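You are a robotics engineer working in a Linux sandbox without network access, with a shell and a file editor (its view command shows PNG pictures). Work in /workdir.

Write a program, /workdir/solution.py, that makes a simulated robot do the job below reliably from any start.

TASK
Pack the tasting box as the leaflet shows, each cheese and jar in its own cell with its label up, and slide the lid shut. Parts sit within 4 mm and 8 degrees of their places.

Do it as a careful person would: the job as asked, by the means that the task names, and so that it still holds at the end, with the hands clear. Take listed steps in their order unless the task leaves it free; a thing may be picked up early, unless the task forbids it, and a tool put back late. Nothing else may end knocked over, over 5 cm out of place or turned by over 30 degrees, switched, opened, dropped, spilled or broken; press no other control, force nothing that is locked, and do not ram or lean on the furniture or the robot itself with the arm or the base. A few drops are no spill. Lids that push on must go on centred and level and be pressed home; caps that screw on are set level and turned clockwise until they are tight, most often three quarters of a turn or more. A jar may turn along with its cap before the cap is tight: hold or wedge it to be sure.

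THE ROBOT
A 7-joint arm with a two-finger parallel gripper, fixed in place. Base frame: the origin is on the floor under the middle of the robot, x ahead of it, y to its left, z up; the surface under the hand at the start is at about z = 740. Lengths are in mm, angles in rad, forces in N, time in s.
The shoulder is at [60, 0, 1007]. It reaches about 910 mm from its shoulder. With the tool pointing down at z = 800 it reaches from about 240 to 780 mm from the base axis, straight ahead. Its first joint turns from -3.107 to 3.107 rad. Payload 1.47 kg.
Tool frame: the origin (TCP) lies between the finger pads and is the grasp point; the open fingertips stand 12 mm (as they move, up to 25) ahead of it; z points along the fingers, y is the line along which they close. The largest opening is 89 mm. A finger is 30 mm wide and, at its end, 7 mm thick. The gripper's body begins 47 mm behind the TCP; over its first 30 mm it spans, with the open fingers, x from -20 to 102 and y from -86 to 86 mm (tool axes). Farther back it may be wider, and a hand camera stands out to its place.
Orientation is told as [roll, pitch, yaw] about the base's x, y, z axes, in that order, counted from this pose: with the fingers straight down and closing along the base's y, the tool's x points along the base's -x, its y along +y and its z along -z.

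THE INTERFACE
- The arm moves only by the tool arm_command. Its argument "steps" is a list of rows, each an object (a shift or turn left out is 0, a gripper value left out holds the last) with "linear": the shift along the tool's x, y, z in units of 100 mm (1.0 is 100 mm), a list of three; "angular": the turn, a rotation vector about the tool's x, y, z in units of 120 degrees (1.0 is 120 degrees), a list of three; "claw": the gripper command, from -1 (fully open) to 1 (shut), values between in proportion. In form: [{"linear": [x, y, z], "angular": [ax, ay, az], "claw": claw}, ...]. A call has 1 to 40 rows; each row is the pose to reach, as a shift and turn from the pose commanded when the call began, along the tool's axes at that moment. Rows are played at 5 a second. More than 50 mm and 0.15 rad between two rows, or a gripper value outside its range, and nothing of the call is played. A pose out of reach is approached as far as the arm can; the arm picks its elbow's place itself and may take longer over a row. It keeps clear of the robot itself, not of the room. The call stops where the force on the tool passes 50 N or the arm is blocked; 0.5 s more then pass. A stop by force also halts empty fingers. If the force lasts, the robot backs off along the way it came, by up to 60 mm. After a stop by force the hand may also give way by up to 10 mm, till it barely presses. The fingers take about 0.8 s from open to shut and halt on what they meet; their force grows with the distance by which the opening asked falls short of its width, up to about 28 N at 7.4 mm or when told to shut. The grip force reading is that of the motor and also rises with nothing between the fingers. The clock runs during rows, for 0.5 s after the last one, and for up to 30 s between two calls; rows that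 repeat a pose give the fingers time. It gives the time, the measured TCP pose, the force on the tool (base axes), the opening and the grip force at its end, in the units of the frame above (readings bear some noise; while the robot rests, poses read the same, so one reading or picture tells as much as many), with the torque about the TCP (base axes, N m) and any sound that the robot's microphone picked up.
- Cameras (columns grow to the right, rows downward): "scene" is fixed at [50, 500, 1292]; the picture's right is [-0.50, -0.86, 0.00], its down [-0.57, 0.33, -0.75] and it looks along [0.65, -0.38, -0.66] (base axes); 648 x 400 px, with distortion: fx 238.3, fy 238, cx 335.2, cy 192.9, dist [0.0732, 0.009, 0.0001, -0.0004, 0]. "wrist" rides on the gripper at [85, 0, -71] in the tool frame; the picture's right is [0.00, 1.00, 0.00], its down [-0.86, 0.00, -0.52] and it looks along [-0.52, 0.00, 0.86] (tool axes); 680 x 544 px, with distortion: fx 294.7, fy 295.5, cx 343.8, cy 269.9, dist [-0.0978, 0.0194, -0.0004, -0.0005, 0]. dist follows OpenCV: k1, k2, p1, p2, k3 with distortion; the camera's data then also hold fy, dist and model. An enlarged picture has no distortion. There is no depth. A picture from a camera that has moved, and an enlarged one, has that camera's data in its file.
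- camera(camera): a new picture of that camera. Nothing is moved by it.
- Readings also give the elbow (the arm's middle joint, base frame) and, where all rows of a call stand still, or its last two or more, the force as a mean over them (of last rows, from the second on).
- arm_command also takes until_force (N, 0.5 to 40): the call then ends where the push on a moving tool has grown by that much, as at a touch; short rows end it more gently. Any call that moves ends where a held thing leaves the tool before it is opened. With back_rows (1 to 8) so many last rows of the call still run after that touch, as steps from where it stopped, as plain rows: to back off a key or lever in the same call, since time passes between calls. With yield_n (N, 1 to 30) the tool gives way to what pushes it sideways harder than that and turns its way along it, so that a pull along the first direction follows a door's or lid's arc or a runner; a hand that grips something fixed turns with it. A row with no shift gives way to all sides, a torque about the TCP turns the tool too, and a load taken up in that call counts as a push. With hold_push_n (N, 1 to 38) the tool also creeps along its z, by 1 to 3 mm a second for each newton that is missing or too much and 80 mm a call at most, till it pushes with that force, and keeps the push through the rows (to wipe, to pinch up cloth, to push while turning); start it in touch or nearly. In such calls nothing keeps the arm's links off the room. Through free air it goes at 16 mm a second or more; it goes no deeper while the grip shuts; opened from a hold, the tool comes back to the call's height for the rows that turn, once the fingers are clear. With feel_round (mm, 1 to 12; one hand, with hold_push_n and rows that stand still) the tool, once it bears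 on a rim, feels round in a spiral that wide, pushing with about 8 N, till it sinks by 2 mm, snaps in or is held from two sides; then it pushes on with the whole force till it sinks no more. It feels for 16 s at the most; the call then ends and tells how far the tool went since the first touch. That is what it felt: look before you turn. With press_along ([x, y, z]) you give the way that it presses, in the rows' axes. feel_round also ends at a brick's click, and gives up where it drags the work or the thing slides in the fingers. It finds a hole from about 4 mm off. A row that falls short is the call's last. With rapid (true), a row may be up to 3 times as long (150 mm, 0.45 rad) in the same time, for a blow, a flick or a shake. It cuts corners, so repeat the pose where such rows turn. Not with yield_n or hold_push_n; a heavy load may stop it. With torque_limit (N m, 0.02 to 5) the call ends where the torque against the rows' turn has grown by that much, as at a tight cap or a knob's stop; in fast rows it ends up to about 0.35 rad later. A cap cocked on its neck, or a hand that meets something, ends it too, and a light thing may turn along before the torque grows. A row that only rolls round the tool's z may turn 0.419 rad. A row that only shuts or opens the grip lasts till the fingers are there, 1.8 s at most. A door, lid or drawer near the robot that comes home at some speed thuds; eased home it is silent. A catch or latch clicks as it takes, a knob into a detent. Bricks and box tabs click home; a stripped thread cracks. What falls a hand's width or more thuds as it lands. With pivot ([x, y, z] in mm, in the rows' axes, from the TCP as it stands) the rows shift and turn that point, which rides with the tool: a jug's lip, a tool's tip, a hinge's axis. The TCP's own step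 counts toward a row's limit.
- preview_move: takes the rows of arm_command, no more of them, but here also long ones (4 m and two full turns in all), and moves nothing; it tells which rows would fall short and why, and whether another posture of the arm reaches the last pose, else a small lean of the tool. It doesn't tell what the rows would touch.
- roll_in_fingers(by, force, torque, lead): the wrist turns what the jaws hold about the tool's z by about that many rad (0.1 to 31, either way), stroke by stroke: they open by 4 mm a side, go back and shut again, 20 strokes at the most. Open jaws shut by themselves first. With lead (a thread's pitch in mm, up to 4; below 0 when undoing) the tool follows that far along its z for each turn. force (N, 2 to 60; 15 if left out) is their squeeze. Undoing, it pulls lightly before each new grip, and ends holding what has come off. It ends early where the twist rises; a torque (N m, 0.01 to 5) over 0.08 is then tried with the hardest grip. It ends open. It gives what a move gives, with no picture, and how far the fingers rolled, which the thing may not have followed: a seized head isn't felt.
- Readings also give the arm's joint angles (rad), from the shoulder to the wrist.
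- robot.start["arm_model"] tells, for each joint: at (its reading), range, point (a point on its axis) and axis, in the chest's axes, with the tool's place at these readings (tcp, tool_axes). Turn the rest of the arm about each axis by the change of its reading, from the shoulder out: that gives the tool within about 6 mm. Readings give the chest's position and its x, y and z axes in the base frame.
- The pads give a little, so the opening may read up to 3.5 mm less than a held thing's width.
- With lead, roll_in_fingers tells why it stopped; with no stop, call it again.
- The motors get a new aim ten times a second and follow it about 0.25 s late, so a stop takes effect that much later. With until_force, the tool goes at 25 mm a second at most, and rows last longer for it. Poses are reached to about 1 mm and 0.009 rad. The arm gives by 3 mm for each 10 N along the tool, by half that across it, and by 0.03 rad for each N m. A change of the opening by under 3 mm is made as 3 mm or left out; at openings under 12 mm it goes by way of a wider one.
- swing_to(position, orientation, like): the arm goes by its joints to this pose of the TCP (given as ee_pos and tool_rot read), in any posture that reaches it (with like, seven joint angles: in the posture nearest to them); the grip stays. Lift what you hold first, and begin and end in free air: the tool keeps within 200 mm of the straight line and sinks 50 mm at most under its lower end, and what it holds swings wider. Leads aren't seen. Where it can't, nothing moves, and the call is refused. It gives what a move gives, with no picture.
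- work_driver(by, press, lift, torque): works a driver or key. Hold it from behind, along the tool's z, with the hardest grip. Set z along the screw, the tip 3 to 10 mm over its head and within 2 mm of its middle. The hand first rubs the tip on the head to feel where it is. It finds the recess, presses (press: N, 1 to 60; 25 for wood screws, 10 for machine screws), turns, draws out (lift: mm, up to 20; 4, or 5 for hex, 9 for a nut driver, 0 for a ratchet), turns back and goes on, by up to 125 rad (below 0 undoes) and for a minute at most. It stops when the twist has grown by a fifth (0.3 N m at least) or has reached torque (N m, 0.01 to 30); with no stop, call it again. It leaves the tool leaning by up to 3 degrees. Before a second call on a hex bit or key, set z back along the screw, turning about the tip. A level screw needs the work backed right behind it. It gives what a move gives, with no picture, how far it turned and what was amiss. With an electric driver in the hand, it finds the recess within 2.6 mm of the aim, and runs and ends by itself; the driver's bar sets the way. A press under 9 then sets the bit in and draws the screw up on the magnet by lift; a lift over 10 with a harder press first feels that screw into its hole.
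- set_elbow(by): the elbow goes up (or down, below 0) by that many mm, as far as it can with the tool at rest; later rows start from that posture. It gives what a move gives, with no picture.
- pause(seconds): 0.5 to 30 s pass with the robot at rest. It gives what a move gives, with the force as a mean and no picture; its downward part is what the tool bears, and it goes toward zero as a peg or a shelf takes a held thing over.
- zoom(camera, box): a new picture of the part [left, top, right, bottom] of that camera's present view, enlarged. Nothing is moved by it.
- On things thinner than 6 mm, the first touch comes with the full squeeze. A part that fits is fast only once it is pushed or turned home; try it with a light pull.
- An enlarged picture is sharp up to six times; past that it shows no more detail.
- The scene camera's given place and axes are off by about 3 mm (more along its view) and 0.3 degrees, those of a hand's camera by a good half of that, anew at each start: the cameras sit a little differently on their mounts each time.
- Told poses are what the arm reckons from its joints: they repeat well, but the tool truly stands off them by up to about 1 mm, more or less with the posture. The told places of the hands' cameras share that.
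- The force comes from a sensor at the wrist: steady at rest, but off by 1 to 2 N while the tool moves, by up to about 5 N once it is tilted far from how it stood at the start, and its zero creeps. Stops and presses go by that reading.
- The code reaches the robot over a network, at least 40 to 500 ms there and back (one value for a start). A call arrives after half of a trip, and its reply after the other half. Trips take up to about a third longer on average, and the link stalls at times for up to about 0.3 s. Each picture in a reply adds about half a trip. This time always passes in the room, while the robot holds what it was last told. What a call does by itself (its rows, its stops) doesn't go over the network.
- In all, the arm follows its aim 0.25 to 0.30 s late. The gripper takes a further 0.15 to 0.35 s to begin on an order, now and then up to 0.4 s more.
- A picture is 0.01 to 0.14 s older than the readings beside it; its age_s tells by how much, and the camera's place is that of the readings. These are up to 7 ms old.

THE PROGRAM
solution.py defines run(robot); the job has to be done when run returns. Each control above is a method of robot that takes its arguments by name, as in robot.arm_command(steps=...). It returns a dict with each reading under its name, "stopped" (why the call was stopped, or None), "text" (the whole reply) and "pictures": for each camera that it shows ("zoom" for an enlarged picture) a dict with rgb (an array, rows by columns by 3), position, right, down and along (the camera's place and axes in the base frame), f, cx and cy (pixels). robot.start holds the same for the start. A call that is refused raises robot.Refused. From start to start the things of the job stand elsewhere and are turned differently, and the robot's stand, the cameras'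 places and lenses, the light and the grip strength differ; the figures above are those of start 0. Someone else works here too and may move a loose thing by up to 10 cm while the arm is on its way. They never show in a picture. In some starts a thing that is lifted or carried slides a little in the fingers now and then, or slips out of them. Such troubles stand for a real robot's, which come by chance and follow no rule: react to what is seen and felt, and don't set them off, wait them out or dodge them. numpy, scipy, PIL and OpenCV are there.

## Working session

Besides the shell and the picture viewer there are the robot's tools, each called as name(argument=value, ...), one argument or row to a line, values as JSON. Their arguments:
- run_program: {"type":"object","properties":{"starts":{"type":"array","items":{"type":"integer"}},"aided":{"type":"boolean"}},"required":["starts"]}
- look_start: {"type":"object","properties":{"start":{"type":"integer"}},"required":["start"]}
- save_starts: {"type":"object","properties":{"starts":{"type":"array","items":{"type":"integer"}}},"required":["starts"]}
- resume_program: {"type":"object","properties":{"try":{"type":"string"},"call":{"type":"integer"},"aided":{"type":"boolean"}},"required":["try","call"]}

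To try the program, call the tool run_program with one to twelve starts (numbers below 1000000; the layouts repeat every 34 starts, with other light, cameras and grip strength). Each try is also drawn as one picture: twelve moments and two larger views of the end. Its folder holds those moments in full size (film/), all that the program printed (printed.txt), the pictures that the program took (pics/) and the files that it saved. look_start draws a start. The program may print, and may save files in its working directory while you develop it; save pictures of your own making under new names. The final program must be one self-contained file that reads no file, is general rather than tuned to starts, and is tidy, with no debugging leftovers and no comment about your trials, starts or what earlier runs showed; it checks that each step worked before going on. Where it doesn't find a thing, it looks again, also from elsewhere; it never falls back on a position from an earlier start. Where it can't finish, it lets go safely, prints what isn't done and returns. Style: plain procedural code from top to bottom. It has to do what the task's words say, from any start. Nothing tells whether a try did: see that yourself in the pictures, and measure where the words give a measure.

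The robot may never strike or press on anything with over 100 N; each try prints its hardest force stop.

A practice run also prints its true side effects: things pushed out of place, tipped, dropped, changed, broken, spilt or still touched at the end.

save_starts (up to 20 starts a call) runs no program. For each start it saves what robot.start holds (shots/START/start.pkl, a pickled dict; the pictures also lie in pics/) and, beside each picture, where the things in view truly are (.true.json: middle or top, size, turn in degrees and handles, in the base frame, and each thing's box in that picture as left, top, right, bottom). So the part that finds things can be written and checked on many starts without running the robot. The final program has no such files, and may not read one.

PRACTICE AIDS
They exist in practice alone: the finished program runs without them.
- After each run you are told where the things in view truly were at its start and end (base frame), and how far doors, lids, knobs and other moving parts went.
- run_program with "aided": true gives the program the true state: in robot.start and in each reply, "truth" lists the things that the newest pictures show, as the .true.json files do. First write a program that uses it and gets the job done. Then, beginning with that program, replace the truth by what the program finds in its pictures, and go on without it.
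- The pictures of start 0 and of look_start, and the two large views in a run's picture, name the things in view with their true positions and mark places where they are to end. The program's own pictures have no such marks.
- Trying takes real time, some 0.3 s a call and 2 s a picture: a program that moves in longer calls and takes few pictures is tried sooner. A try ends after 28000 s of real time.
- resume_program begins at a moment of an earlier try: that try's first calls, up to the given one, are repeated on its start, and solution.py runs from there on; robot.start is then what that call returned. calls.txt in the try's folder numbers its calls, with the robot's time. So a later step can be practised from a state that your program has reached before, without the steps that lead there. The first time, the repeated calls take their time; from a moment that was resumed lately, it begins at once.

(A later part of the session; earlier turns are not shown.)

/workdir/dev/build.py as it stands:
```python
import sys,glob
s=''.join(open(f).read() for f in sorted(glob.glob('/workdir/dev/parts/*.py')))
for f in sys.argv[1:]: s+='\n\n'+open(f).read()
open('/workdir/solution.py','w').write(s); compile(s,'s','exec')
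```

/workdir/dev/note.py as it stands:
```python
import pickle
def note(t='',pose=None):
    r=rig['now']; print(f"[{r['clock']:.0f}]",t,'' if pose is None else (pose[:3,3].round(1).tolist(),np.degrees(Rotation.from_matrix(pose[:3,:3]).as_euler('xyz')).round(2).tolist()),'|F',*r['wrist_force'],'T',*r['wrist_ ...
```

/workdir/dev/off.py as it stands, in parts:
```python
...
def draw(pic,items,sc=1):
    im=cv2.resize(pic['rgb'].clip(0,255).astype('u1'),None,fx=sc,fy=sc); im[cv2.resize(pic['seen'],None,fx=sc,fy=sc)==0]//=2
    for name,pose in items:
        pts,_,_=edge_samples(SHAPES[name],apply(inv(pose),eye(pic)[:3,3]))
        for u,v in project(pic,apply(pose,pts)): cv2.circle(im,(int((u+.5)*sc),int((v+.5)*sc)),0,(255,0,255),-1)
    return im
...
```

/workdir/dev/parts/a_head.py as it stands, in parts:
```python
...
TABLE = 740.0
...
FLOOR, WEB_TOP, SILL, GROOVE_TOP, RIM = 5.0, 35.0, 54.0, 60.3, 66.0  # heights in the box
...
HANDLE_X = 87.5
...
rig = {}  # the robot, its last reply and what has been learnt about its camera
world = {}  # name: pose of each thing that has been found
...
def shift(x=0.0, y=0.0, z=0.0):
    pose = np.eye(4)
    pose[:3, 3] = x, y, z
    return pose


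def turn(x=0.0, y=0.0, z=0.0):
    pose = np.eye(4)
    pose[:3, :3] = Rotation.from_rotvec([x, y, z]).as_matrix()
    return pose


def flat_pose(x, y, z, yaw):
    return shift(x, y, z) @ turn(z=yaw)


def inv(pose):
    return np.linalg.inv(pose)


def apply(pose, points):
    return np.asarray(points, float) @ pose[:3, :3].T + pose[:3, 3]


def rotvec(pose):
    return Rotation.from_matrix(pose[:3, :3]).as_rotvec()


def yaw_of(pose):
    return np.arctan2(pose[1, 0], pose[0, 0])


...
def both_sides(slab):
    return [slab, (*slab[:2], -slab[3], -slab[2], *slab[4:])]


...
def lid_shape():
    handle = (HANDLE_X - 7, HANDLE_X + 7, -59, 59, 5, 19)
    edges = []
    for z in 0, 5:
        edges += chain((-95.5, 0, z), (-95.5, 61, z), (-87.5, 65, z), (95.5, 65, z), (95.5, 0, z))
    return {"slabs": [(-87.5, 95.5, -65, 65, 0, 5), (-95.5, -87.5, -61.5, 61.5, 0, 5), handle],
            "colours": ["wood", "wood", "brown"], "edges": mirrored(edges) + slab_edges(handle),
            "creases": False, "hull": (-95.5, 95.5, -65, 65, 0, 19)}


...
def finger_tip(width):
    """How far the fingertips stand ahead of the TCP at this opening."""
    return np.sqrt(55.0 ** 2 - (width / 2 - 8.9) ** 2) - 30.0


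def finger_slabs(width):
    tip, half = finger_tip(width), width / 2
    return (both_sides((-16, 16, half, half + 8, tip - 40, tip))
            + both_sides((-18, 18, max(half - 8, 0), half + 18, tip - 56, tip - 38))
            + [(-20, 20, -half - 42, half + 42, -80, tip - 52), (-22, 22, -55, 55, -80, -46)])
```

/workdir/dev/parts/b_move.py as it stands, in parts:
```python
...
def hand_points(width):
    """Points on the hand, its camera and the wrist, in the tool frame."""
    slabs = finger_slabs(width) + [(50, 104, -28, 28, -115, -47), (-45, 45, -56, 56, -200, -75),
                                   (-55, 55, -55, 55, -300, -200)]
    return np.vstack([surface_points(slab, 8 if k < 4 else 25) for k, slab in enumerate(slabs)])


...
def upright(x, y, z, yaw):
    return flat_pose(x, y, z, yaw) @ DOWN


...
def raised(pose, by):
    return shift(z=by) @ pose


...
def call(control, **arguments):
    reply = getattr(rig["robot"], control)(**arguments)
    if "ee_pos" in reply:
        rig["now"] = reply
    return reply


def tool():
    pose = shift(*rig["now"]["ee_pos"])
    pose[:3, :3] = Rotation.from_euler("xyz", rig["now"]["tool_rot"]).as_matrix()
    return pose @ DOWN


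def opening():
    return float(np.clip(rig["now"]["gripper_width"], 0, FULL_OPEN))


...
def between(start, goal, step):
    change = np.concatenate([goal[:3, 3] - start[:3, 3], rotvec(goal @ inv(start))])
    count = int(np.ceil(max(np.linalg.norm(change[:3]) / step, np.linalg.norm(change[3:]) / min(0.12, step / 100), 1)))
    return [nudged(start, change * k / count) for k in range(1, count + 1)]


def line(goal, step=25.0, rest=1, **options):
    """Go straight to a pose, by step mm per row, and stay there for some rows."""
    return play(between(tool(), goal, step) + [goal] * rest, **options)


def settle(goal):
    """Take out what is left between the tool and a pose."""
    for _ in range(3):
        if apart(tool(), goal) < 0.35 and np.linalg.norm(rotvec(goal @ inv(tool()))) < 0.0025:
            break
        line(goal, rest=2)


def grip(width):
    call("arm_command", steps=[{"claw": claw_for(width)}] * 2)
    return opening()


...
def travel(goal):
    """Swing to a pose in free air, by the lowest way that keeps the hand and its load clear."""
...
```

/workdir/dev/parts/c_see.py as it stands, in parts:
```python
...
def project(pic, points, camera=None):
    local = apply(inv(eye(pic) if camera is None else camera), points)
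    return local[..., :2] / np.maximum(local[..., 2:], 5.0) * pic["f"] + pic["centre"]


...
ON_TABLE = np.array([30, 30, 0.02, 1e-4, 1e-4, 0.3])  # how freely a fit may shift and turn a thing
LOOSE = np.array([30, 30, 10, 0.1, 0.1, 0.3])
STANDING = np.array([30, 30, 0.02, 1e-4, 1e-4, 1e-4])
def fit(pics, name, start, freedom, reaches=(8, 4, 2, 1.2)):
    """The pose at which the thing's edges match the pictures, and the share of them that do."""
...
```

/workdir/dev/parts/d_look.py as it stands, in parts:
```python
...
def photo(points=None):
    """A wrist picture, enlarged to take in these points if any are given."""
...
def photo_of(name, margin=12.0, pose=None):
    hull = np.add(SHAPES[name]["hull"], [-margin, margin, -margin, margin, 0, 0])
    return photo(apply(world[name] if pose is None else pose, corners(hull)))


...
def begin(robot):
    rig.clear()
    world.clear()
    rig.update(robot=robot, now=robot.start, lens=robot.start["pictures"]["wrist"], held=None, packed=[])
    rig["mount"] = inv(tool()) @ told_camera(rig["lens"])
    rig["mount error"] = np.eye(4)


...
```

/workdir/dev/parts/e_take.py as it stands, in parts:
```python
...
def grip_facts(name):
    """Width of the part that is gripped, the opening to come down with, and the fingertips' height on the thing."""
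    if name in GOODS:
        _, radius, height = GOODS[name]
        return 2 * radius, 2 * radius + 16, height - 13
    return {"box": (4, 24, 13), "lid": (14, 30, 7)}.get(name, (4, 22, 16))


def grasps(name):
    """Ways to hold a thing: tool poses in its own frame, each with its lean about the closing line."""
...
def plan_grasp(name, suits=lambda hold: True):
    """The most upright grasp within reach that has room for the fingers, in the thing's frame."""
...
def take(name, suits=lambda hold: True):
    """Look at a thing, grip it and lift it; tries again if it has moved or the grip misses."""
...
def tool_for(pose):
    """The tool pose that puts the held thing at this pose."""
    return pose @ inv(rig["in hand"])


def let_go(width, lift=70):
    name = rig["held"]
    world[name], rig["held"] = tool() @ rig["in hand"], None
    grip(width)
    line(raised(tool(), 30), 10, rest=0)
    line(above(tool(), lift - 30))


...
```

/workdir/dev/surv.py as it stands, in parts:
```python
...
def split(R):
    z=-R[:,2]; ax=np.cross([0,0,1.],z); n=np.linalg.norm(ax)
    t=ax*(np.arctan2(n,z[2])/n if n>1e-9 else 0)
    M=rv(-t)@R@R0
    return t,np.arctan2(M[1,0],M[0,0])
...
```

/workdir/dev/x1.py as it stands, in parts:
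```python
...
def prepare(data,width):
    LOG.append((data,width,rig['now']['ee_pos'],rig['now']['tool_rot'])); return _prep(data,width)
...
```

```bash
cd /workdir
cat > dev/x3.py <<'E'
def run(robot):
    begin(robot)
    for W,yaw,ds in ((4,0,(5,8,11,20,35)),(24,0,(5,8,11,20,35)),(50,np.pi/4,(5,12,25)),(50,-np.pi/4,(5,12,25)),(50,np.pi/2,(5,12,25)),(70,0,(5,8,11,25))):
        travel(upright(115,400,810,np.pi*1.5+yaw)); grip(W); w=opening(); print('W',w,yaw)
        P=lambda x,d: upright(x,400,740-d+finger_tip(w),np.pi*1.5+yaw)
        x0=184-(w/2+24)*np.cos(yaw)-22*abs(np.sin(yaw))
        for d in ds:
            line(P(x0-2,d)); line(P(x0,d),1); s=line(P(x0+30,d),1.5,until_force=3); t=tool()
            print(f" depth {740-t[2,3]+finger_tip(w):.1f} ext {184-t[0,3]:.1f} thick {184-t[0,3]-w/2:.1f}",bool(s)); line(P(x0-2,d))
        line(P(x0-2,-40))
E
python3 dev/build.py dev/note.py dev/x3.py; cat dev/tab.py; python3 dev/tab.py | head -36 | cut -c1-250
```

```text
import json,pickle,sys,numpy as np
for s in range(40):
    T={}
    for c in ('scene','wrist'):
        for t in json.load(open(f'shots/{s}/pics/000_{c}.true.json'))['things']:
            T[(t['name'],tuple(t['centre']))]=t
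    d=pickle.load(open(f'shots/{s}/start.pkl','rb'))
    p=d['pictures']
    print(s,'ee',d['ee_pos'],d['tool_rot'],'chest',d['chest position'],'scene',p['scene']['position'],p['scene']['f'],p['scene']['rgb'].shape,'wr',p['wrist']['f'],p['wrist']['rgb'].shape)
    for k in sorted(T):
        t=T[k]
        if 'baby' in t['name'] or 'mini' in t['name']:
            print('    ',t['name'][5:10],[int(x) for x in t['centre']],t['tilt'] or '',end='')
    print()
    for k in sorted(T):
        t=T[k]
        if not('baby' in t['name'] or 'mini' in t['name']):
            print('    ',t['name'],[int(x) for x in t['centre']],[int(x) for x in t['size']],t['yaw'],t['tilt'],t['foot_top_z'], 'r=%d'%np.hypot(t['centre'][0]-60,t['centre'][1]))
0 ee [414.6, 204.9, 1036.5] [-0.002, 0.0, 0.002] chest [0.1, -0.2, 1007.2] scene [  50.  500. 1292.] 238.3 (400, 648, 3) wr 294.7 (544, 680, 3)
     chill [400, 516, 760]      nettl [293, 36, 760]      old c [352, 240, 760]      young [288, 364, 760]      fig j [303, 162, 762]      musta [543, 440, 762] 
     cross divider [480, 264, 761] [4, 122, 30] -101.0 0 [746.0, 776.0] r=496
     cross divider [491, 323, 761] [4, 122, 30] -101.0 0 [746.0, 776.0] r=538
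     divider block [485, 293, 748] [120, 100, 16] -101.0 0 [740.0, 756.0] r=516
     leaflet [745, 131, 873] [420, 193, 265] -87.0 0 [740.0, 1005.0] r=697
     open tasting box [465, 102, 773] [200, 140, 66] -167.0 0 [740.0, 806.0] r=417
     sliding box lid [455, -87, 749] [191, 130, 19] 172.0 0 [740.0, 759.0] r=404
1 ee [99.7, 353.3, 1001.2] [0.0, 0.0, 0.0] chest [0.1, 0.1, 1007.0] scene [  50.  500. 1292.] 308.6 (400, 648, 3) wr 294.7 (544, 680, 3)
     chill [387, 443, 760]      nettl [362, 358, 760]      old c [665, 33, 760]      young [352, 550, 760]      fig j [244, 346, 762]      musta [537, 95, 762] 
     cross divider [539, 428, 761] [4, 122, 30] -65.0 0 [746.0, 776.0] r=642
     cross divider [564, 373, 761] [4, 122, 30] -65.0 0 [746.0, 776.0] r=627
     open tasting box [700, 237, 773] [200, 140, 66] 159.0 0 [740.0, 806.0] r=682
     sliding box lid [930, 31, 758] [191, 130, 19] -143.0 4 [739.0, 776.0] r=870
2 ee [408.1, -81.1, 1065.8] [0.0, 0.0, -0.002] chest [-0.1, 0.1, 1006.9] scene [ 220.  650. 1452.] 255.4 (400, 648, 3) wr 294.7 (544, 680, 3)
     chill [459, 661, 760]      nettl [661, 560, 760]      old c [422, 303, 760]      young [512, 376, 760]      fig j [492, 210, 762]      musta [486, 541, 762] 
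     cross divider [635, 473, 761] [4, 122, 30] -89.0 0 [746.0, 776.0] r=744
     cross divider [636, 413, 761] [4, 122, 30] -89.0 0 [746.0, 776.0] r=708
     lid rest [575, -138, 747] [122, 90, 14] -67.0 0 [740.0, 754.0] r=533
     open tasting box [661, 157, 773] [200, 140, 66] 69.0 0 [740.0, 806.0] r=621
     sliding box lid [625, -217, 760] [191, 130, 19] -130.0 6 [740.0, 780.0] r=605
3 ee [449.3, -111.5, 1086.2] [0.0, 0.0, -0.002] chest [-0.1, 0.2, 1007.0] scene [ 220.  650. 1452.] 245.6 (400, 648, 3) wr 294.7 (544, 680, 3)
     chill [417, 468, 760]      nettl [405, 567, 760]      old c [435, 159, 760]      young [459, 333, 760]      fig j [464, 251, 762]      musta [542, 302, 762] 
     cross divider [520, 437, 761] [4, 122, 30] -112.0 0 [746.0, 776.0] r=634
     cross divider [543, 492, 761] [4, 122, 30] -112.0 0 [746.0, 776.0] r=689
     lid rest [360, -5, 747] [122, 90, 14] -100.0 0 [740.0, 754.0] r=300
     open tasting box [602, 134, 773] [200, 140, 66] -97.0 0 [740.0, 806.0] r=558
     sliding box lid [421, -29, 761] [191, 130, 19] 90.0 8 [740.0, 782.0] r=362
4 ee [206.3, 347.2, 1069.9] [0.0, -0.001, 0.0] chest [-0.0, -0.1, 1007.0] scene [ 220.  500. 1292.] 215.4 (400, 648, 3) wr 294.7 (544, 680, 3)
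     chill [348, 478, 760]      nettl [389, 356, 760]      old c [409, 246, 760]      young [331, 291, 760]      fig j [517, 475, 762]      musta [450, 50, 762] 
     cross divider [544, 366, 761] [4, 122, 30] -38.0 0 [746.0, 776.0] r=606
     cross divider [592, 330, 761] [4, 122, 30] -38.0 0 [746.0, 776.0] r=626
     open tasting box [612, 118, 773] [200, 140, 66] -105.0 0 [740.0, 806.0] r=564
     sliding box lid [804, -64, 760] [191, 130, 19] 13.0 6 [740.0, 780.0] r=746
5 ee [98.9, 520.0, 998.7] [0.0, 0.0, 0.0] chest [-0.1, -0.1, 1007.1] scene [ 400.  650. 1452.] 333.6 (400, 648, 3) wr 294.7 (544, 680, 3)
     chill [577, 566, 760]      nettl [406, 445, 760]      old c [298, 226, 760]      young [386, 545, 760]      fig j [296, 342, 762]      musta [366, 670, 762] Traceback (most recent call last):
  File "/workdir/dev/tab.py", line 13, in <module>
    print('    ',t['name'][5:10],[int(x) for x in t['centre']],t['tilt'] or '',end='')
    ~~~~~^^^^^^^^^^^^^^^^^^^^^^^^^^^^^^^^^^^^^^^^^^^^^^^^^^^^^^^^^^^^^^^^^^^^^^^^^^^^^
BrokenPipeError: [Errno 32] Broken pipe
```

run_program(
  starts=[29],
)

```text
start 29: the program ran to its end; ended at 187 s after 111 calls; force stops 0; side effects: none; picture: runs/011_start29/film.png
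truly, at the start (base frame, mm): open tasting box middle [470.0, 145.0, 773.0], turned -79.0 degrees; cross divider middle [531.0, 422.0, 761.0], turned -97.0 degrees; cross divider middle [524.0, 363.0, 761.0], turned -97.0 degrees; baby chilli cheese middle [399.0, 457.0, 760.0], turned 82.0 degrees; mini fig jam jar middle [531.0, 536.0, 762.0], turned 56.0 degrees; baby nettle cheese middle [288.0, 412.0, 760.0], turned -34.0 degrees; baby young cheese middle [297.0, 181.0, 760.0], turned 104.0 degrees; mini mustard jar middle [423.0, 544.0, 762.0], turned -111.0 degrees; baby old cheese middle [353.0, 316.0, 760.0], turned -1.0 degrees; sliding box lid middle [422.0, -107.0, 758.0], turned -16.0 degrees
truly, at the end (base frame, mm): open tasting box middle [470.0, 145.0, 773.0], turned -79.0 degrees; cross divider middle [531.0, 422.0, 761.0], turned -97.0 degrees; cross divider middle [524.0, 363.0, 761.0], turned -97.0 degrees; baby chilli cheese middle [399.0, 457.0, 760.0], turned 82.0 degrees; mini fig jam jar middle [531.0, 536.0, 762.0], turned 56.0 degrees; baby nettle cheese middle [288.0, 412.0, 760.0], turned -34.0 degrees; baby young cheese middle [297.0, 181.0, 760.0], turned 104.0 degrees; mini mustard jar middle [423.0, 544.0, 762.0], turned -111.0 degrees; baby old cheese middle [353.0, 316.0, 760.0], turned -1.0 degrees; sliding box lid middle [422.0, -107.0, 758.0], turned -16.0 degrees; divider block middle [527.0, 392.0, 748.0], turned -97.0 degrees
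W 3.6 0
 depth 4.9 ext 8.9 thick 7.1 True
 depth 7.3 ext 13.1 thick 11.3 True
 depth 10.9 ext 19.3 thick 17.5 True
 depth 20.4 ext 19.5 thick 17.7 True
 depth 35.2 ext 19.9 thick 18.1 True
W 24.4 0
 depth 4.7 ext 21.1 thick 8.9 True
 depth 7.6 ext 29.6 thick 17.4 True
 depth 10.5 ext 30.2 thick 18.0 True
 depth 19.5 ext 30.2 thick 18.0 True
 depth 34.8 ext 30.4 thick 18.2 True
W 50.4 0.7853981633974483
 depth 5.2 ext 37.7 thick 12.5 True
 depth 11.9 ext 37.6 thick 12.4 True
 depth 24.9 ext 37.9 thick 12.7 True
W 50.4 -0.7853981633974483
 depth 4.8 ext 37.6 thick 12.4 True
 depth 11.9 ext 37.7 thick 12.5 True
 depth 24.8 ext 37.7 thick 12.5 True
W 50.4 1.5707963267948966
 depth 4.6 ext 18.9 thick -6.3 True
 depth 11.7 ext 19.0 thick -6.2 True
 depth 25.0 ext 18.9 thick -6.3 True
W 70.3 0
 depth 5.3 ext 44.1 thick 8.9 True
 depth 8.2 ext 53.0 thick 17.9 True
 depth 11.5 ext 52.8 thick 17.7 True
 depth 25.0 ext 53.3 thick 18.2 True
```

```bash
cd /workdir
cat > dev/t_lid.py <<'E'
exec(open('/workdir/dev/off.py').read())
import json
st=pickle.load(open('runs/009_start29/state.pkl','rb')); rig.update(st['rig']); world.update(st['world'])
def load(run,n,w):
    f=glob.glob(f'runs/{run}/pics/{n:03d}_*.json')[0]; d=json.load(open(f)); d['rgb']=np.array(Image.open(f[:-5]+'.png').convert('RGB')); return prepare(d,w)
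if __name__=='__main__':
    pics=[load('009_start29',n,88.8) for n in (354,357)]
    pose,q=fit(pics,'lid',world['lid'],LOOSE); print(q,pose[:3,3])
    ims=[draw(p,[('lid',pose)],2) for p in pics]
    p=load('009_start29',369,16); ims.append(draw(p,[('lid',p['tool']@(inv(pics[0]['tool'])@pics[0]['tool'])@rig['in hand'])],2))
    Image.fromarray(ims[1][200:900,100:500]).save('dev/a.png'); Image.fromarray(ims[2][:,:]).save('dev/b.png')
    Image.fromarray(np.hstack([ims[0][:,:700],ims[1][:,100:500],ims[2][:,:800]])).save('dev/m.png')
E
python3 dev/t_lid.py
```

```text
0.8561484918793504 [ 421.68445972 -107.88591664  748.54563985]
```

View /workdir/dev/m.png

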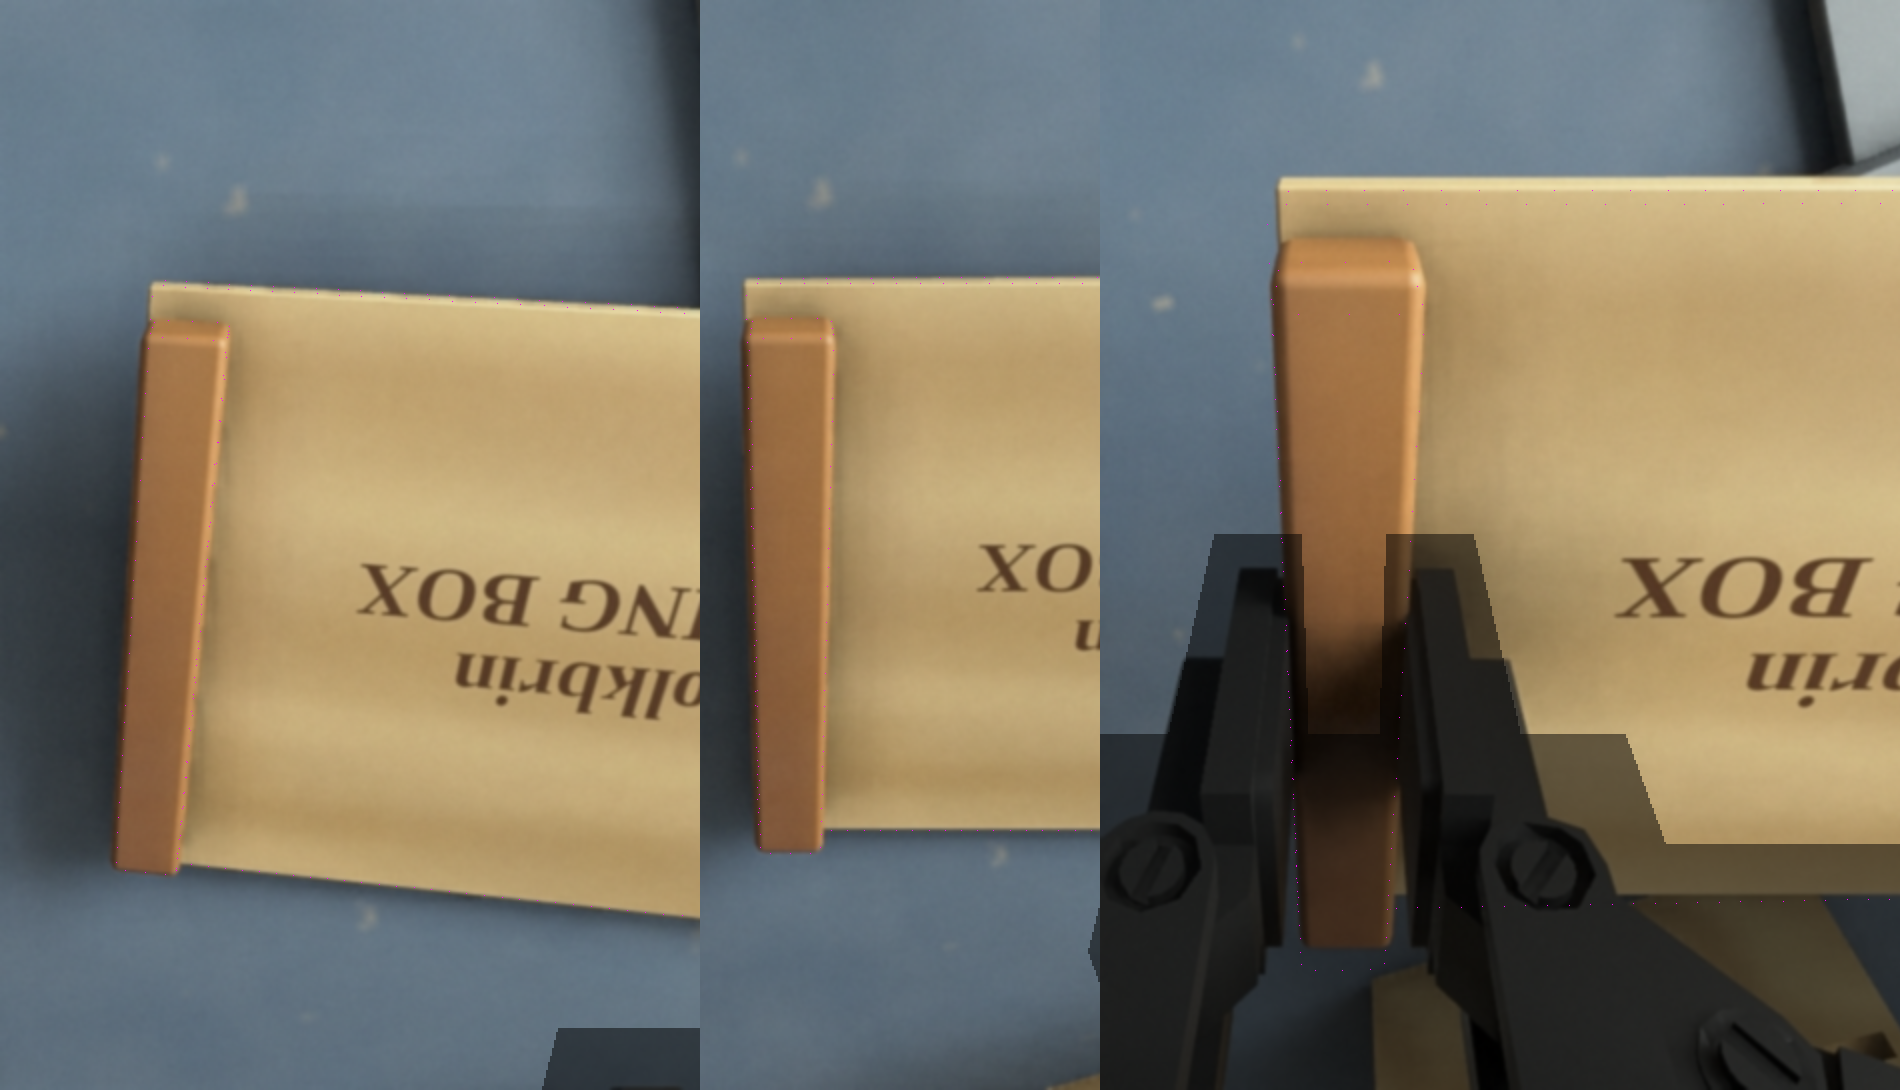

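```bash
cd /workdir; sed -i 's/cv2.circle(im,(int((u+.5)\*sc),int((v+.5)\*sc)),0,/cv2.circle(im,(int((u+.5)*sc),int((v+.5)*sc)),1,/' dev/off.py; cat > dev/t2.py <<'E'
exec(open('/workdir/dev/t_lid.py').read().split("if __name__")[0])
def eul(P): return P[:3,3].round(2),np.degrees(rotvec(P)).round(2)
holds=[h for l,h in grasps('lid') if l==0]
H=min(holds,key=lambda h:np.linalg.norm(rotvec(h@rig['in hand'])))
ims=[]
for n in (369,373,379):
    p=load('009_start29',n,16)
    for fr in (LOOSE*.3,):
        pose,q=fit([p],'lid',p['tool']@inv(H),fr,(6,3,1.5,.8))
        d=H@inv(p['tool'])@pose
        print(n,round(q,2),'in lid frame',eul(d),'handle',apply(d,[87.5,0,12]).round(2),'nose',apply(d,[-95.5,0,0]).round(2))
    ims.append(draw(p,[('lid',pose)],1.4))
Image.fromarray(np.hstack(ims[:2])).save('dev/m.png')
E
python3 dev/t2.py
```

```text
369 0.93 in lid frame (array([ 0.53, -1.  ,  3.56]), array([-1.84, -1.43, -0.37])) handle [87.7  -1.15 17.74] nose [-94.94  -0.42   1.17]
373 0.81 in lid frame (array([0.51, 0.47, 2.83]), array([-2.38, -0.98, -0.25])) handle [87.79  0.62 16.31] nose [-94.97   0.86   1.2 ]
379 0.75 in lid frame (array([-0.43, -1.32,  4.8 ]), array([-2.54, -1.02,  0.63])) handle [86.83  0.2  18.33] nose [-95.91  -2.41   3.12]
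```

View /workdir/dev/m.png

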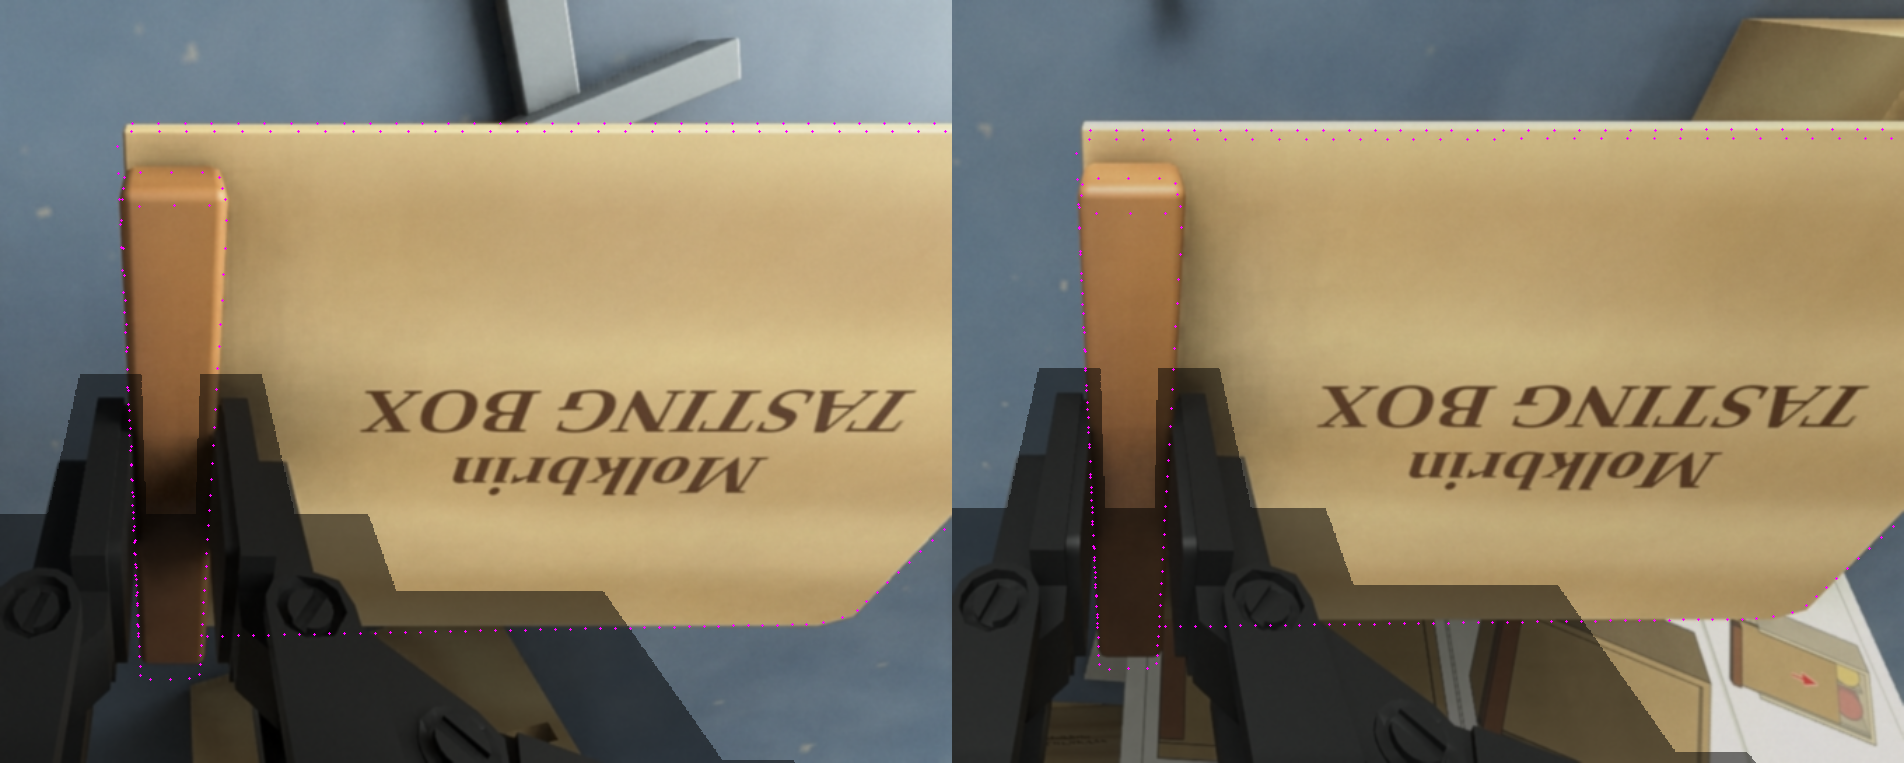

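```bash
cd /workdir; grep -E " 4(6[6-9]|7[0-9])\.[0-9] s" runs/009_start29/calls.txt | tr '\n' ';'
python3 - <<'E'
import re
p='/workdir/dev/parts/a_head.py'; s=open(p).read()
s=s.replace("handle = (HANDLE_X - 7, HANDLE_X + 7, -59, 59, 5, 19)","handle = (HANDLE_X - 7.6, HANDLE_X + 7.6, -59, 59, 5, 18.5)")
s=s.replace('''    return (both_sides((-16, 16, half, half + 8, tip - 40, tip))
            + both_sides((-18, 18, max(half - 8, 0), half + 18, tip - 56, tip - 38))''','''    return (both_sides((-16, 16, half, half + 7.5, tip - 40, tip))
            + both_sides((-9, 9, half, half + 15, tip - 40, tip - 7.5))
            + both_sides((-18, 18, max(half - 8, 0), half + 18, tip - 56, tip - 38))''')
open(p,'w').write(s)
p='/workdir/dev/parts/b_move.py'; s=open(p).read()
s=s.replace("8 if k < 4 else 25","8 if k < 6 else 25")
open(p,'w').write(s)
p='/workdir/dev/parts/e_take.py'; s=open(p).read()
s=s.replace('"lid": (14, 30, 7)','"lid": (16, 32, 6.5)')
open(p,'w').write(s)
E
cp runs/009_start29/state.pkl dev/state9.pkl
cat > dev/x4.py <<'E'
def rel(): return inv(world['box'])@tool()@rig['in hand']
def glide(poses,**options):
    rows=[]
    for P in poses:
        step=inv(rig['aim'])@P
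        rows.append({"linear": (step[:3, 3] / 100).tolist(), "angular": (rotvec(step) / np.radians(120)).tolist()})
    s=call('arm_command',steps=rows,**options)['stopped']
    rig['aim']=tool() if s else poses[-1]
    return s
def gl(goal,step,rest=2,**o): return glide(between(rig['aim'],goal,step)+[goal]*rest,**o)
def run(robot):
    st=pickle.load(open('/workdir/dev/state9.pkl','rb')); rig.update(st['rig']); world.update(st['world'])
    rig.update(robot=robot,now=robot.start,held=None)
    take('lid'); B=world['box']
    travel(tool_for(B@flat_pose(30,0,RIM+25,.2))); call('pause',seconds=.5); note('over',rel())
    line(tool_for(B@flat_pose(30,0,RIM+8,.2)),5); note('8',rel())
    line(tool_for(B@flat_pose(30,0,RIM-3,.2)),2,until_force=3); note('laid',rel())
    let_go(32,110); call('pause',seconds=.5); pic=photo_of('lid')
    pose,q=fit([pic],'lid',world['lid'],LOOSE); note(f'on rim q {q:.2f}',inv(B)@pose)
    flat=B@flat_pose(*(inv(B)@pose)[:2,3],RIM,yaw_of(inv(B)@pose)); pose,q=fit([pic],'lid',flat,ON_TABLE); note(f'flat q {q:.2f}',inv(B)@pose)
    world['lid']=pose
    hold=plan_grasp('lid'); goal=pose@hold
    line(raised(goal,30)); settle(raised(goal,30)); line(goal,8); settle(goal); note('at',inv(goal)@tool()); grip(0); note('shut',inv(goal)@tool())
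    rig.update({'held':'lid','in hand':inv(tool())@pose}); rig['aim']=tool()
    p0=photo(); gl(raised(tool(),10),4); call('pause',seconds=1); note('up',rel()); p1=photo()
    def nose(x,y,z,yaw=0,roll=0,pitch=0): return tool_for(world['box']@shift(x,y,z)@turn(z=yaw)@turn(x=roll)@turn(y=pitch)@shift(95.5))
    gl(nose(80,0,RIM+10),12); call('pause',seconds=1); note('back',rel()@shift(-95.5))
    pickle.dump({'rig':{k:v for k,v in rig.items() if k not in('robot','survey')},'world':world},open('state.pkl','wb'))
    for z in (6,4,3,2,1,0,-1,-2,-3,-5,-7,0,4,10):
        gl(nose(80,0,RIM+z),2,4); note(f'z {z}',rel()@shift(-95.5))
    photo()
E
python3 dev/build.py dev/note.py dev/x4.py
```

```text
304 466.8 s arm_command;305 468.1 s arm_command;306 469.4 s arm_command;307 469.6 s zoom;308 471.6 s arm_command;309 476.1 s arm_command;
```

resume_program(
  try="009_start29",
  call=307,
)

```text
start 29: the program ran to its end; ended at 563 s after 58 calls; force stops 0; side effects: tb lid is still touched; picture: runs/012_start29/film.png
truly, at the start (base frame, mm): open tasting box middle [470.0, 145.0, 773.0], turned -79.0 degrees; cross divider middle [531.0, 422.0, 761.0], turned -97.0 degrees; cross divider middle [524.0, 363.0, 761.0], turned -97.0 degrees; baby chilli cheese middle [399.0, 457.0, 760.0], turned 82.0 degrees; mini fig jam jar middle [531.0, 536.0, 762.0], turned 56.0 degrees; baby nettle cheese middle [288.0, 412.0, 760.0], turned -34.0 degrees; baby young cheese middle [297.0, 181.0, 760.0], turned 104.0 degrees; mini mustard jar middle [423.0, 544.0, 762.0], turned -111.0 degrees; baby old cheese middle [353.0, 316.0, 760.0], turned -1.0 degrees; sliding box lid middle [422.0, -107.0, 758.0], turned -16.0 degrees
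truly, at the end (base frame, mm): open tasting box middle [467.0, 145.0, 773.0], turned -82.0 degrees; cross divider middle [472.0, 114.0, 760.0], turned -82.0 degrees; cross divider middle [463.0, 176.0, 760.0], turned -76.0 degrees; baby chilli cheese middle [491.0, 212.0, 765.0], turned 121.0 degrees; mini fig jam jar middle [502.0, 151.0, 767.0], turned 19.0 degrees; baby nettle cheese middle [230.0, 481.0, 764.0], turned -128.0 degrees; baby young cheese middle [429.0, 196.0, 765.0], turned 171.0 degrees; mini mustard jar middle [435.0, 142.0, 767.0], turned -163.0 degrees; baby old cheese middle [446.0, 79.0, 765.0], turned 51.0 degrees; sliding box lid middle [491.0, -29.0, 826.0], turned -83.0 degrees; lid rest middle [386.0, -212.0, 747.0], turned -83.0 degrees; leaflet middle [750.0, 77.0, 873.0], turned -93.0 degrees
 T 0.0 -0.13 0.04 w 16.0 28.1  
[496] lifted  |F -0.8 -0.4 -0.4 T 0.05 -0.16 0.02 w 16.0 27.6  
[504] over ([30.6, 1.2, 90.4], [-0.17, -0.24, 11.21]) |F -1.0 0.0 -0.3 T -0.05 -0.17 0.01 w 16.0 27.8  
[506] 8 ([30.2, -0.1, 74.2], [0.18, -0.01, 11.21]) |F -1.1 -0.3 -0.3 T 0.0 -0.18 0.02 w 16.0 27.9  
[508] laid ([30.1, 0.2, 66.8], [-0.05, 0.27, 11.73]) |F -1.1 -0.3 0.6 T -0.03 -0.18 0.01 w 16.0 27.6 stopped in row 6: the force on the tool changed by as much a 
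[514] on rim q 0.68 ([29.9, 0.8, 66.7], [0.6, -0.23, 11.6]) |F -1.1 0.0 0.2 T 0.01 -0.17 0.01 w 31.9 0.1  
[514] flat q 0.68 ([29.8, 0.8, 66.0], [0.0, -0.0, 11.53]) |F -1.1 0.0 0.2 T 0.01 -0.17 0.01 w 31.9 0.1  
[526] at ([-0.2, 0.4, 0.3], [0.12, -0.01, -0.08]) |F -1.1 0.1 0.4 T -0.01 -0.17 0.01 w 31.9 0.1  
[527] shut ([-0.7, -0.1, 0.4], [-0.17, 0.17, -0.08]) |F -1.3 0.0 0.1 T 0.01 -0.21 0.03 w 16.0 27.9  
[531] up ([30.1, 1.5, 75.4], [-0.06, -0.0, 11.53]) |F -1.0 -0.2 -0.5 T -0.02 -0.17 0.01 w 16.0 27.4  
[537] back ([80.0, 1.0, 75.6], [-0.0, -0.12, -0.39]) |F -0.9 0.1 -0.5 T -0.06 -0.15 0.01 w 16.0 28.0  
[539] z 6 ([80.2, 0.9, 71.6], [0.06, -0.12, -0.28]) |F -1.2 -0.2 -0.5 T -0.01 -0.19 0.02 w 16.0 28.4  
[541] z 4 ([80.3, 0.9, 69.1], [0.06, -0.12, -0.28]) |F -1.1 -0.2 -0.5 T -0.01 -0.18 0.02 w 16.0 27.9  
[542] z 3 ([80.3, 0.9, 68.9], [0.06, -0.12, -0.28]) |F -1.2 -0.3 -0.6 T 0.01 -0.19 0.02 w 16.0 28.2  
[544] z 2 ([80.2, 0.8, 67.8], [0.06, -0.12, -0.28]) |F -1.0 -0.2 -0.3 T -0.01 -0.16 0.02 w 16.0 27.5  
[546] z 1 ([80.1, 1.0, 66.5], [0.06, -0.12, -0.28]) |F -1.1 -0.1 -0.3 T -0.03 -0.17 0.02 w 16.0 28.1  
[548] z 0 ([80.1, 0.9, 66.2], [0.06, 0.06, -0.28]) |F -1.3 0.0 0.5 T 0.13 -0.21 0.05 w 16.0 28.2  
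[549] z -1 ([80.0, 0.7, 65.6], [0.06, 0.17, -0.28]) |F -1.2 0.3 0.9 T 0.21 -0.21 0.07 w 16.0 28.0  
[551] z -2 ([79.7, 0.7, 65.3], [0.06, 0.28, -0.27]) |F -1.4 0.0 0.9 T 0.17 -0.2 0.09 w 16.0 27.7  
[553] z -3 ([79.4, 0.7, 64.3], [0.06, 0.28, -0.27]) |F -1.3 -0.1 0.7 T 0.16 -0.11 0.06 w 16.0 28.2  
[555] z -5 ([79.3, 0.6, 62.9], [0.06, 0.34, -0.27]) |F -1.2 -0.5 1.6 T 0.31 -0.23 0.04 w 16.0 28.2  
[556] z -7 ([79.7, 0.7, 60.9], [0.06, 0.34, -0.27]) |F -1.8 -0.6 1.7 T 0.35 -0.22 0.14 w 16.5 27.9  
[559] z 0 ([80.3, 1.2, 65.9], [0.06, -0.12, -0.33]) |F -0.7 -0.2 -0.5 T -0.01 -0.13 0.01 w 16.0 28.0  
[561] z 4 ([80.1, 1.2, 69.4], [0.06, -0.12, -0.33]) |F -0.9 -0.3 -0.5 T 0.0 -0.15 0.01 w 16.0 28.2  
[563] z 10 ([80.3, 1.1, 75.3], [0.06, -0.12, -0.39]) |F -1.0 -0.3 -0.7 T 0.0 -0.17 0.01 w 16.0 28.0
```

```bash
cd /workdir
grep -E " 53[3-8]\.[0-9] s" runs/012_start29/calls.txt | tr '\n' ';'; cp runs/012_start29/state.pkl dev/state12.pkl
python3 - <<'E'
s=open('/workdir/dev/x4.py').read().split('def run(')[0]
s+='''
def run(robot):
    st=pickle.load(open('/workdir/dev/state12.pkl','rb')); rig.update(st['rig']); world.update(st['world'])
    rig.update(robot=robot,now=robot.start)
    def nose(x,y,z,yaw=0,roll=0,pitch=0): return tool_for(world['box']@shift(x,y,z)@turn(z=yaw)@turn(x=roll)@turn(y=pitch)@shift(95.5))
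    def go(t,step,*a):
        gl(nose(*a),step,3); note(t,rel()@shift(-95.5))
    p=-.006
    go('above',5,99.5,-7,RIM+6,.087,0,p)
    go('mid',4,99.5,-7,58,.087,0,p)
    go('sill',2,99.5,-7,53,.087,0,p)
    go('side',2,99.5,0,53,.087,0,p)
    go('in',2,96,0,53,.087,0,p)
    go('turn',1,88,0,53,0,0,p)
    go('70',3,70,0,53.3,0,0,p)
    photo()
    go('40',5,40,0,54.2,0,0,0)
    go('0',5,0,0,54.4,0,0,0)
    go('-40',5,-40,0,54.4,0,0,0)
    go('-80',5,-80,0,54.4,0,0,0)
    go('-90',2,-90,0,54.4,0,0,0)
    go('-95',1,-95,0,54.4,0,0,0)
    let_go(30,150); call('pause',seconds=.5); pic=photo_of('box'); B=world['box']
    pose,q=fit([pic],'box',B,ON_TABLE); note(f'box {q:.2f}',inv(B)@pose)
'''
open('/workdir/dev/x5.py','w').write(s)
E
python3 dev/build.py dev/note.py dev/x5.py
```

```text
349 535.3 s arm_command;350 537.0 s pause;
```

resume_program(
  try="012_start29",
  call=350,
)

```text
start 29: the program ran to its end; ended at 578 s after 19 calls; force stops 0; side effects: none; picture: runs/013_start29/film.png
truly, at the start (base frame, mm): open tasting box middle [470.0, 145.0, 773.0], turned -79.0 degrees; cross divider middle [531.0, 422.0, 761.0], turned -97.0 degrees; cross divider middle [524.0, 363.0, 761.0], turned -97.0 degrees; baby chilli cheese middle [399.0, 457.0, 760.0], turned 82.0 degrees; mini fig jam jar middle [531.0, 536.0, 762.0], turned 56.0 degrees; baby nettle cheese middle [288.0, 412.0, 760.0], turned -34.0 degrees; baby young cheese middle [297.0, 181.0, 760.0], turned 104.0 degrees; mini mustard jar middle [423.0, 544.0, 762.0], turned -111.0 degrees; baby old cheese middle [353.0, 316.0, 760.0], turned -1.0 degrees; sliding box lid middle [422.0, -107.0, 758.0], turned -16.0 degrees
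truly, at the end (base frame, mm): open tasting box middle [467.0, 148.0, 773.0], turned -82.0 degrees; baby nettle cheese middle [230.0, 481.0, 764.0], turned -128.0 degrees; sliding box lid middle [468.0, 145.0, 803.0], turned -82.0 degrees; leaflet middle [750.0, 77.0, 873.0], turned -93.0 degrees; lid rest middle [386.0, -212.0, 747.0], turned -83.0 degrees; divider block middle [527.0, 392.0, 748.0], turned -97.0 degrees
[539] above ([99.4, -6.0, 71.8], [-0.11, -0.4, 4.59]) |F -1.1 0.0 -0.4 T -0.04 -0.17 0.02 w 16.0 27.8  
[542] mid ([99.5, -5.5, 58.0], [-0.11, -0.4, 4.59]) |F -0.9 0.2 -0.7 T -0.08 -0.16 0.02 w 16.0 27.3  
[544] sill ([98.9, -5.2, 53.8], [-0.06, -0.23, 4.59]) |F -0.9 0.0 0.0 T 0.09 -0.16 0.02 w 16.0 27.9  
[546] side ([99.2, 0.9, 53.8], [-0.06, -0.23, 4.59]) |F -1.4 -0.7 0.0 T 0.05 -0.22 0.02 w 16.0 28.0  
[547] in ([95.9, 1.2, 53.6], [-0.06, -0.23, 4.71]) |F -1.4 0.1 -0.2 T 0.04 -0.16 0.08 w 16.0 28.1  
[552] turn ([88.1, -0.0, 53.0], [-0.06, -0.23, -0.1]) |F -0.9 0.1 0.1 T 0.07 -0.13 0.02 w 16.0 27.9  
[555] 70 ([69.7, 0.2, 53.8], [-0.06, -0.29, -0.1]) |F -0.7 -0.3 -0.5 T 0.01 -0.13 0.01 w 16.0 28.1  
[558] 40 ([40.3, 0.2, 53.0], [-0.17, -0.23, -0.1]) |F -1.2 -0.3 -0.4 T 0.0 -0.2 0.01 w 16.0 27.8  
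[561] 0 ([0.5, 0.2, 53.1], [-0.06, -0.29, -0.1]) |F -0.8 -0.3 -0.3 T 0.01 -0.12 0.01 w 16.0 27.8  
[564] -40 ([-39.9, 0.8, 53.3], [-0.06, -0.23, -0.1]) |F -1.1 0.1 0.2 T -0.01 -0.06 0.01 w 16.0 28.6  
[567] -80 ([-79.8, 0.4, 53.2], [-0.17, -0.29, 0.01]) |F -0.8 -0.3 -0.1 T 0.0 -0.16 0.01 w 16.0 27.7  
[569] -90 ([-89.8, 0.7, 53.3], [-0.06, -0.23, 0.01]) |F -1.0 0.1 0.1 T 0.03 -0.2 0.07 w 16.0 27.4  
[572] -95 ([-94.8, 0.7, 53.5], [-0.06, -0.23, -0.1]) |F -0.1 -2.0 0.4 T 0.04 -0.16 -0.01 w 16.0 28.5  
[578] box 0.72 ([-2.7, -0.5, -0.0], [-0.0, -0.0, -0.1]) |F -1.0 -0.3 -0.2 T 0.04 -0.15 0.01 w 30.0 0.1
```

```bash
cd /workdir
cat > dev/t3.py <<'E'
exec(open('/workdir/dev/t_lid.py').read().split("if __name__")[0])
T={'fig jar':((176,180),(531,536)),'mustard jar':((286,289),(423,544)),'chilli cheese':((211,214),(399,457)),'old cheese':((252,255),(353,316)),'young cheese':((319,323),(297,181))}
ims=[]
for name,(ns,xy) in T.items():
    pics=[load('009_start29',n,88.8) for n in ns]
    pose,q=fit(pics,name,shift(*xy,TABLE),STANDING); print(name,q,pose[:3,3])
    im=draw(pics[1],[(name,pose)],1.6); c=(project(pics[1],apply(pose,[0,0,25]))*1.6).astype(int)
    ims.append(im[c[1]-260:c[1]+240,c[0]-230:c[0]+230])
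for n,w in ((196,43),(305,43),(339,50)):
    im=draw(load('009_start29',n,w),[],.92); ims.append(im[:500,80:540])
Image.fromarray(np.vstack([np.hstack(ims[:4]),np.hstack(ims[4:])])).save('dev/m.png')
E
python3 dev/t3.py
```

```text
fig jar 0.6759259259259259 [531.09790842 536.12581979 739.996356  ]
mustard jar 0.5648148148148148 [423.70418422 544.95234512 739.99709006]
chilli cheese 0.9420289855072463 [399.78133672 457.90683127 740.00901251]
old cheese 0.5 [353.19345898 316.17715095 740.00111696]
young cheese 0.5579710144927537 [297.94677842 181.02539747 740.00489381]
```

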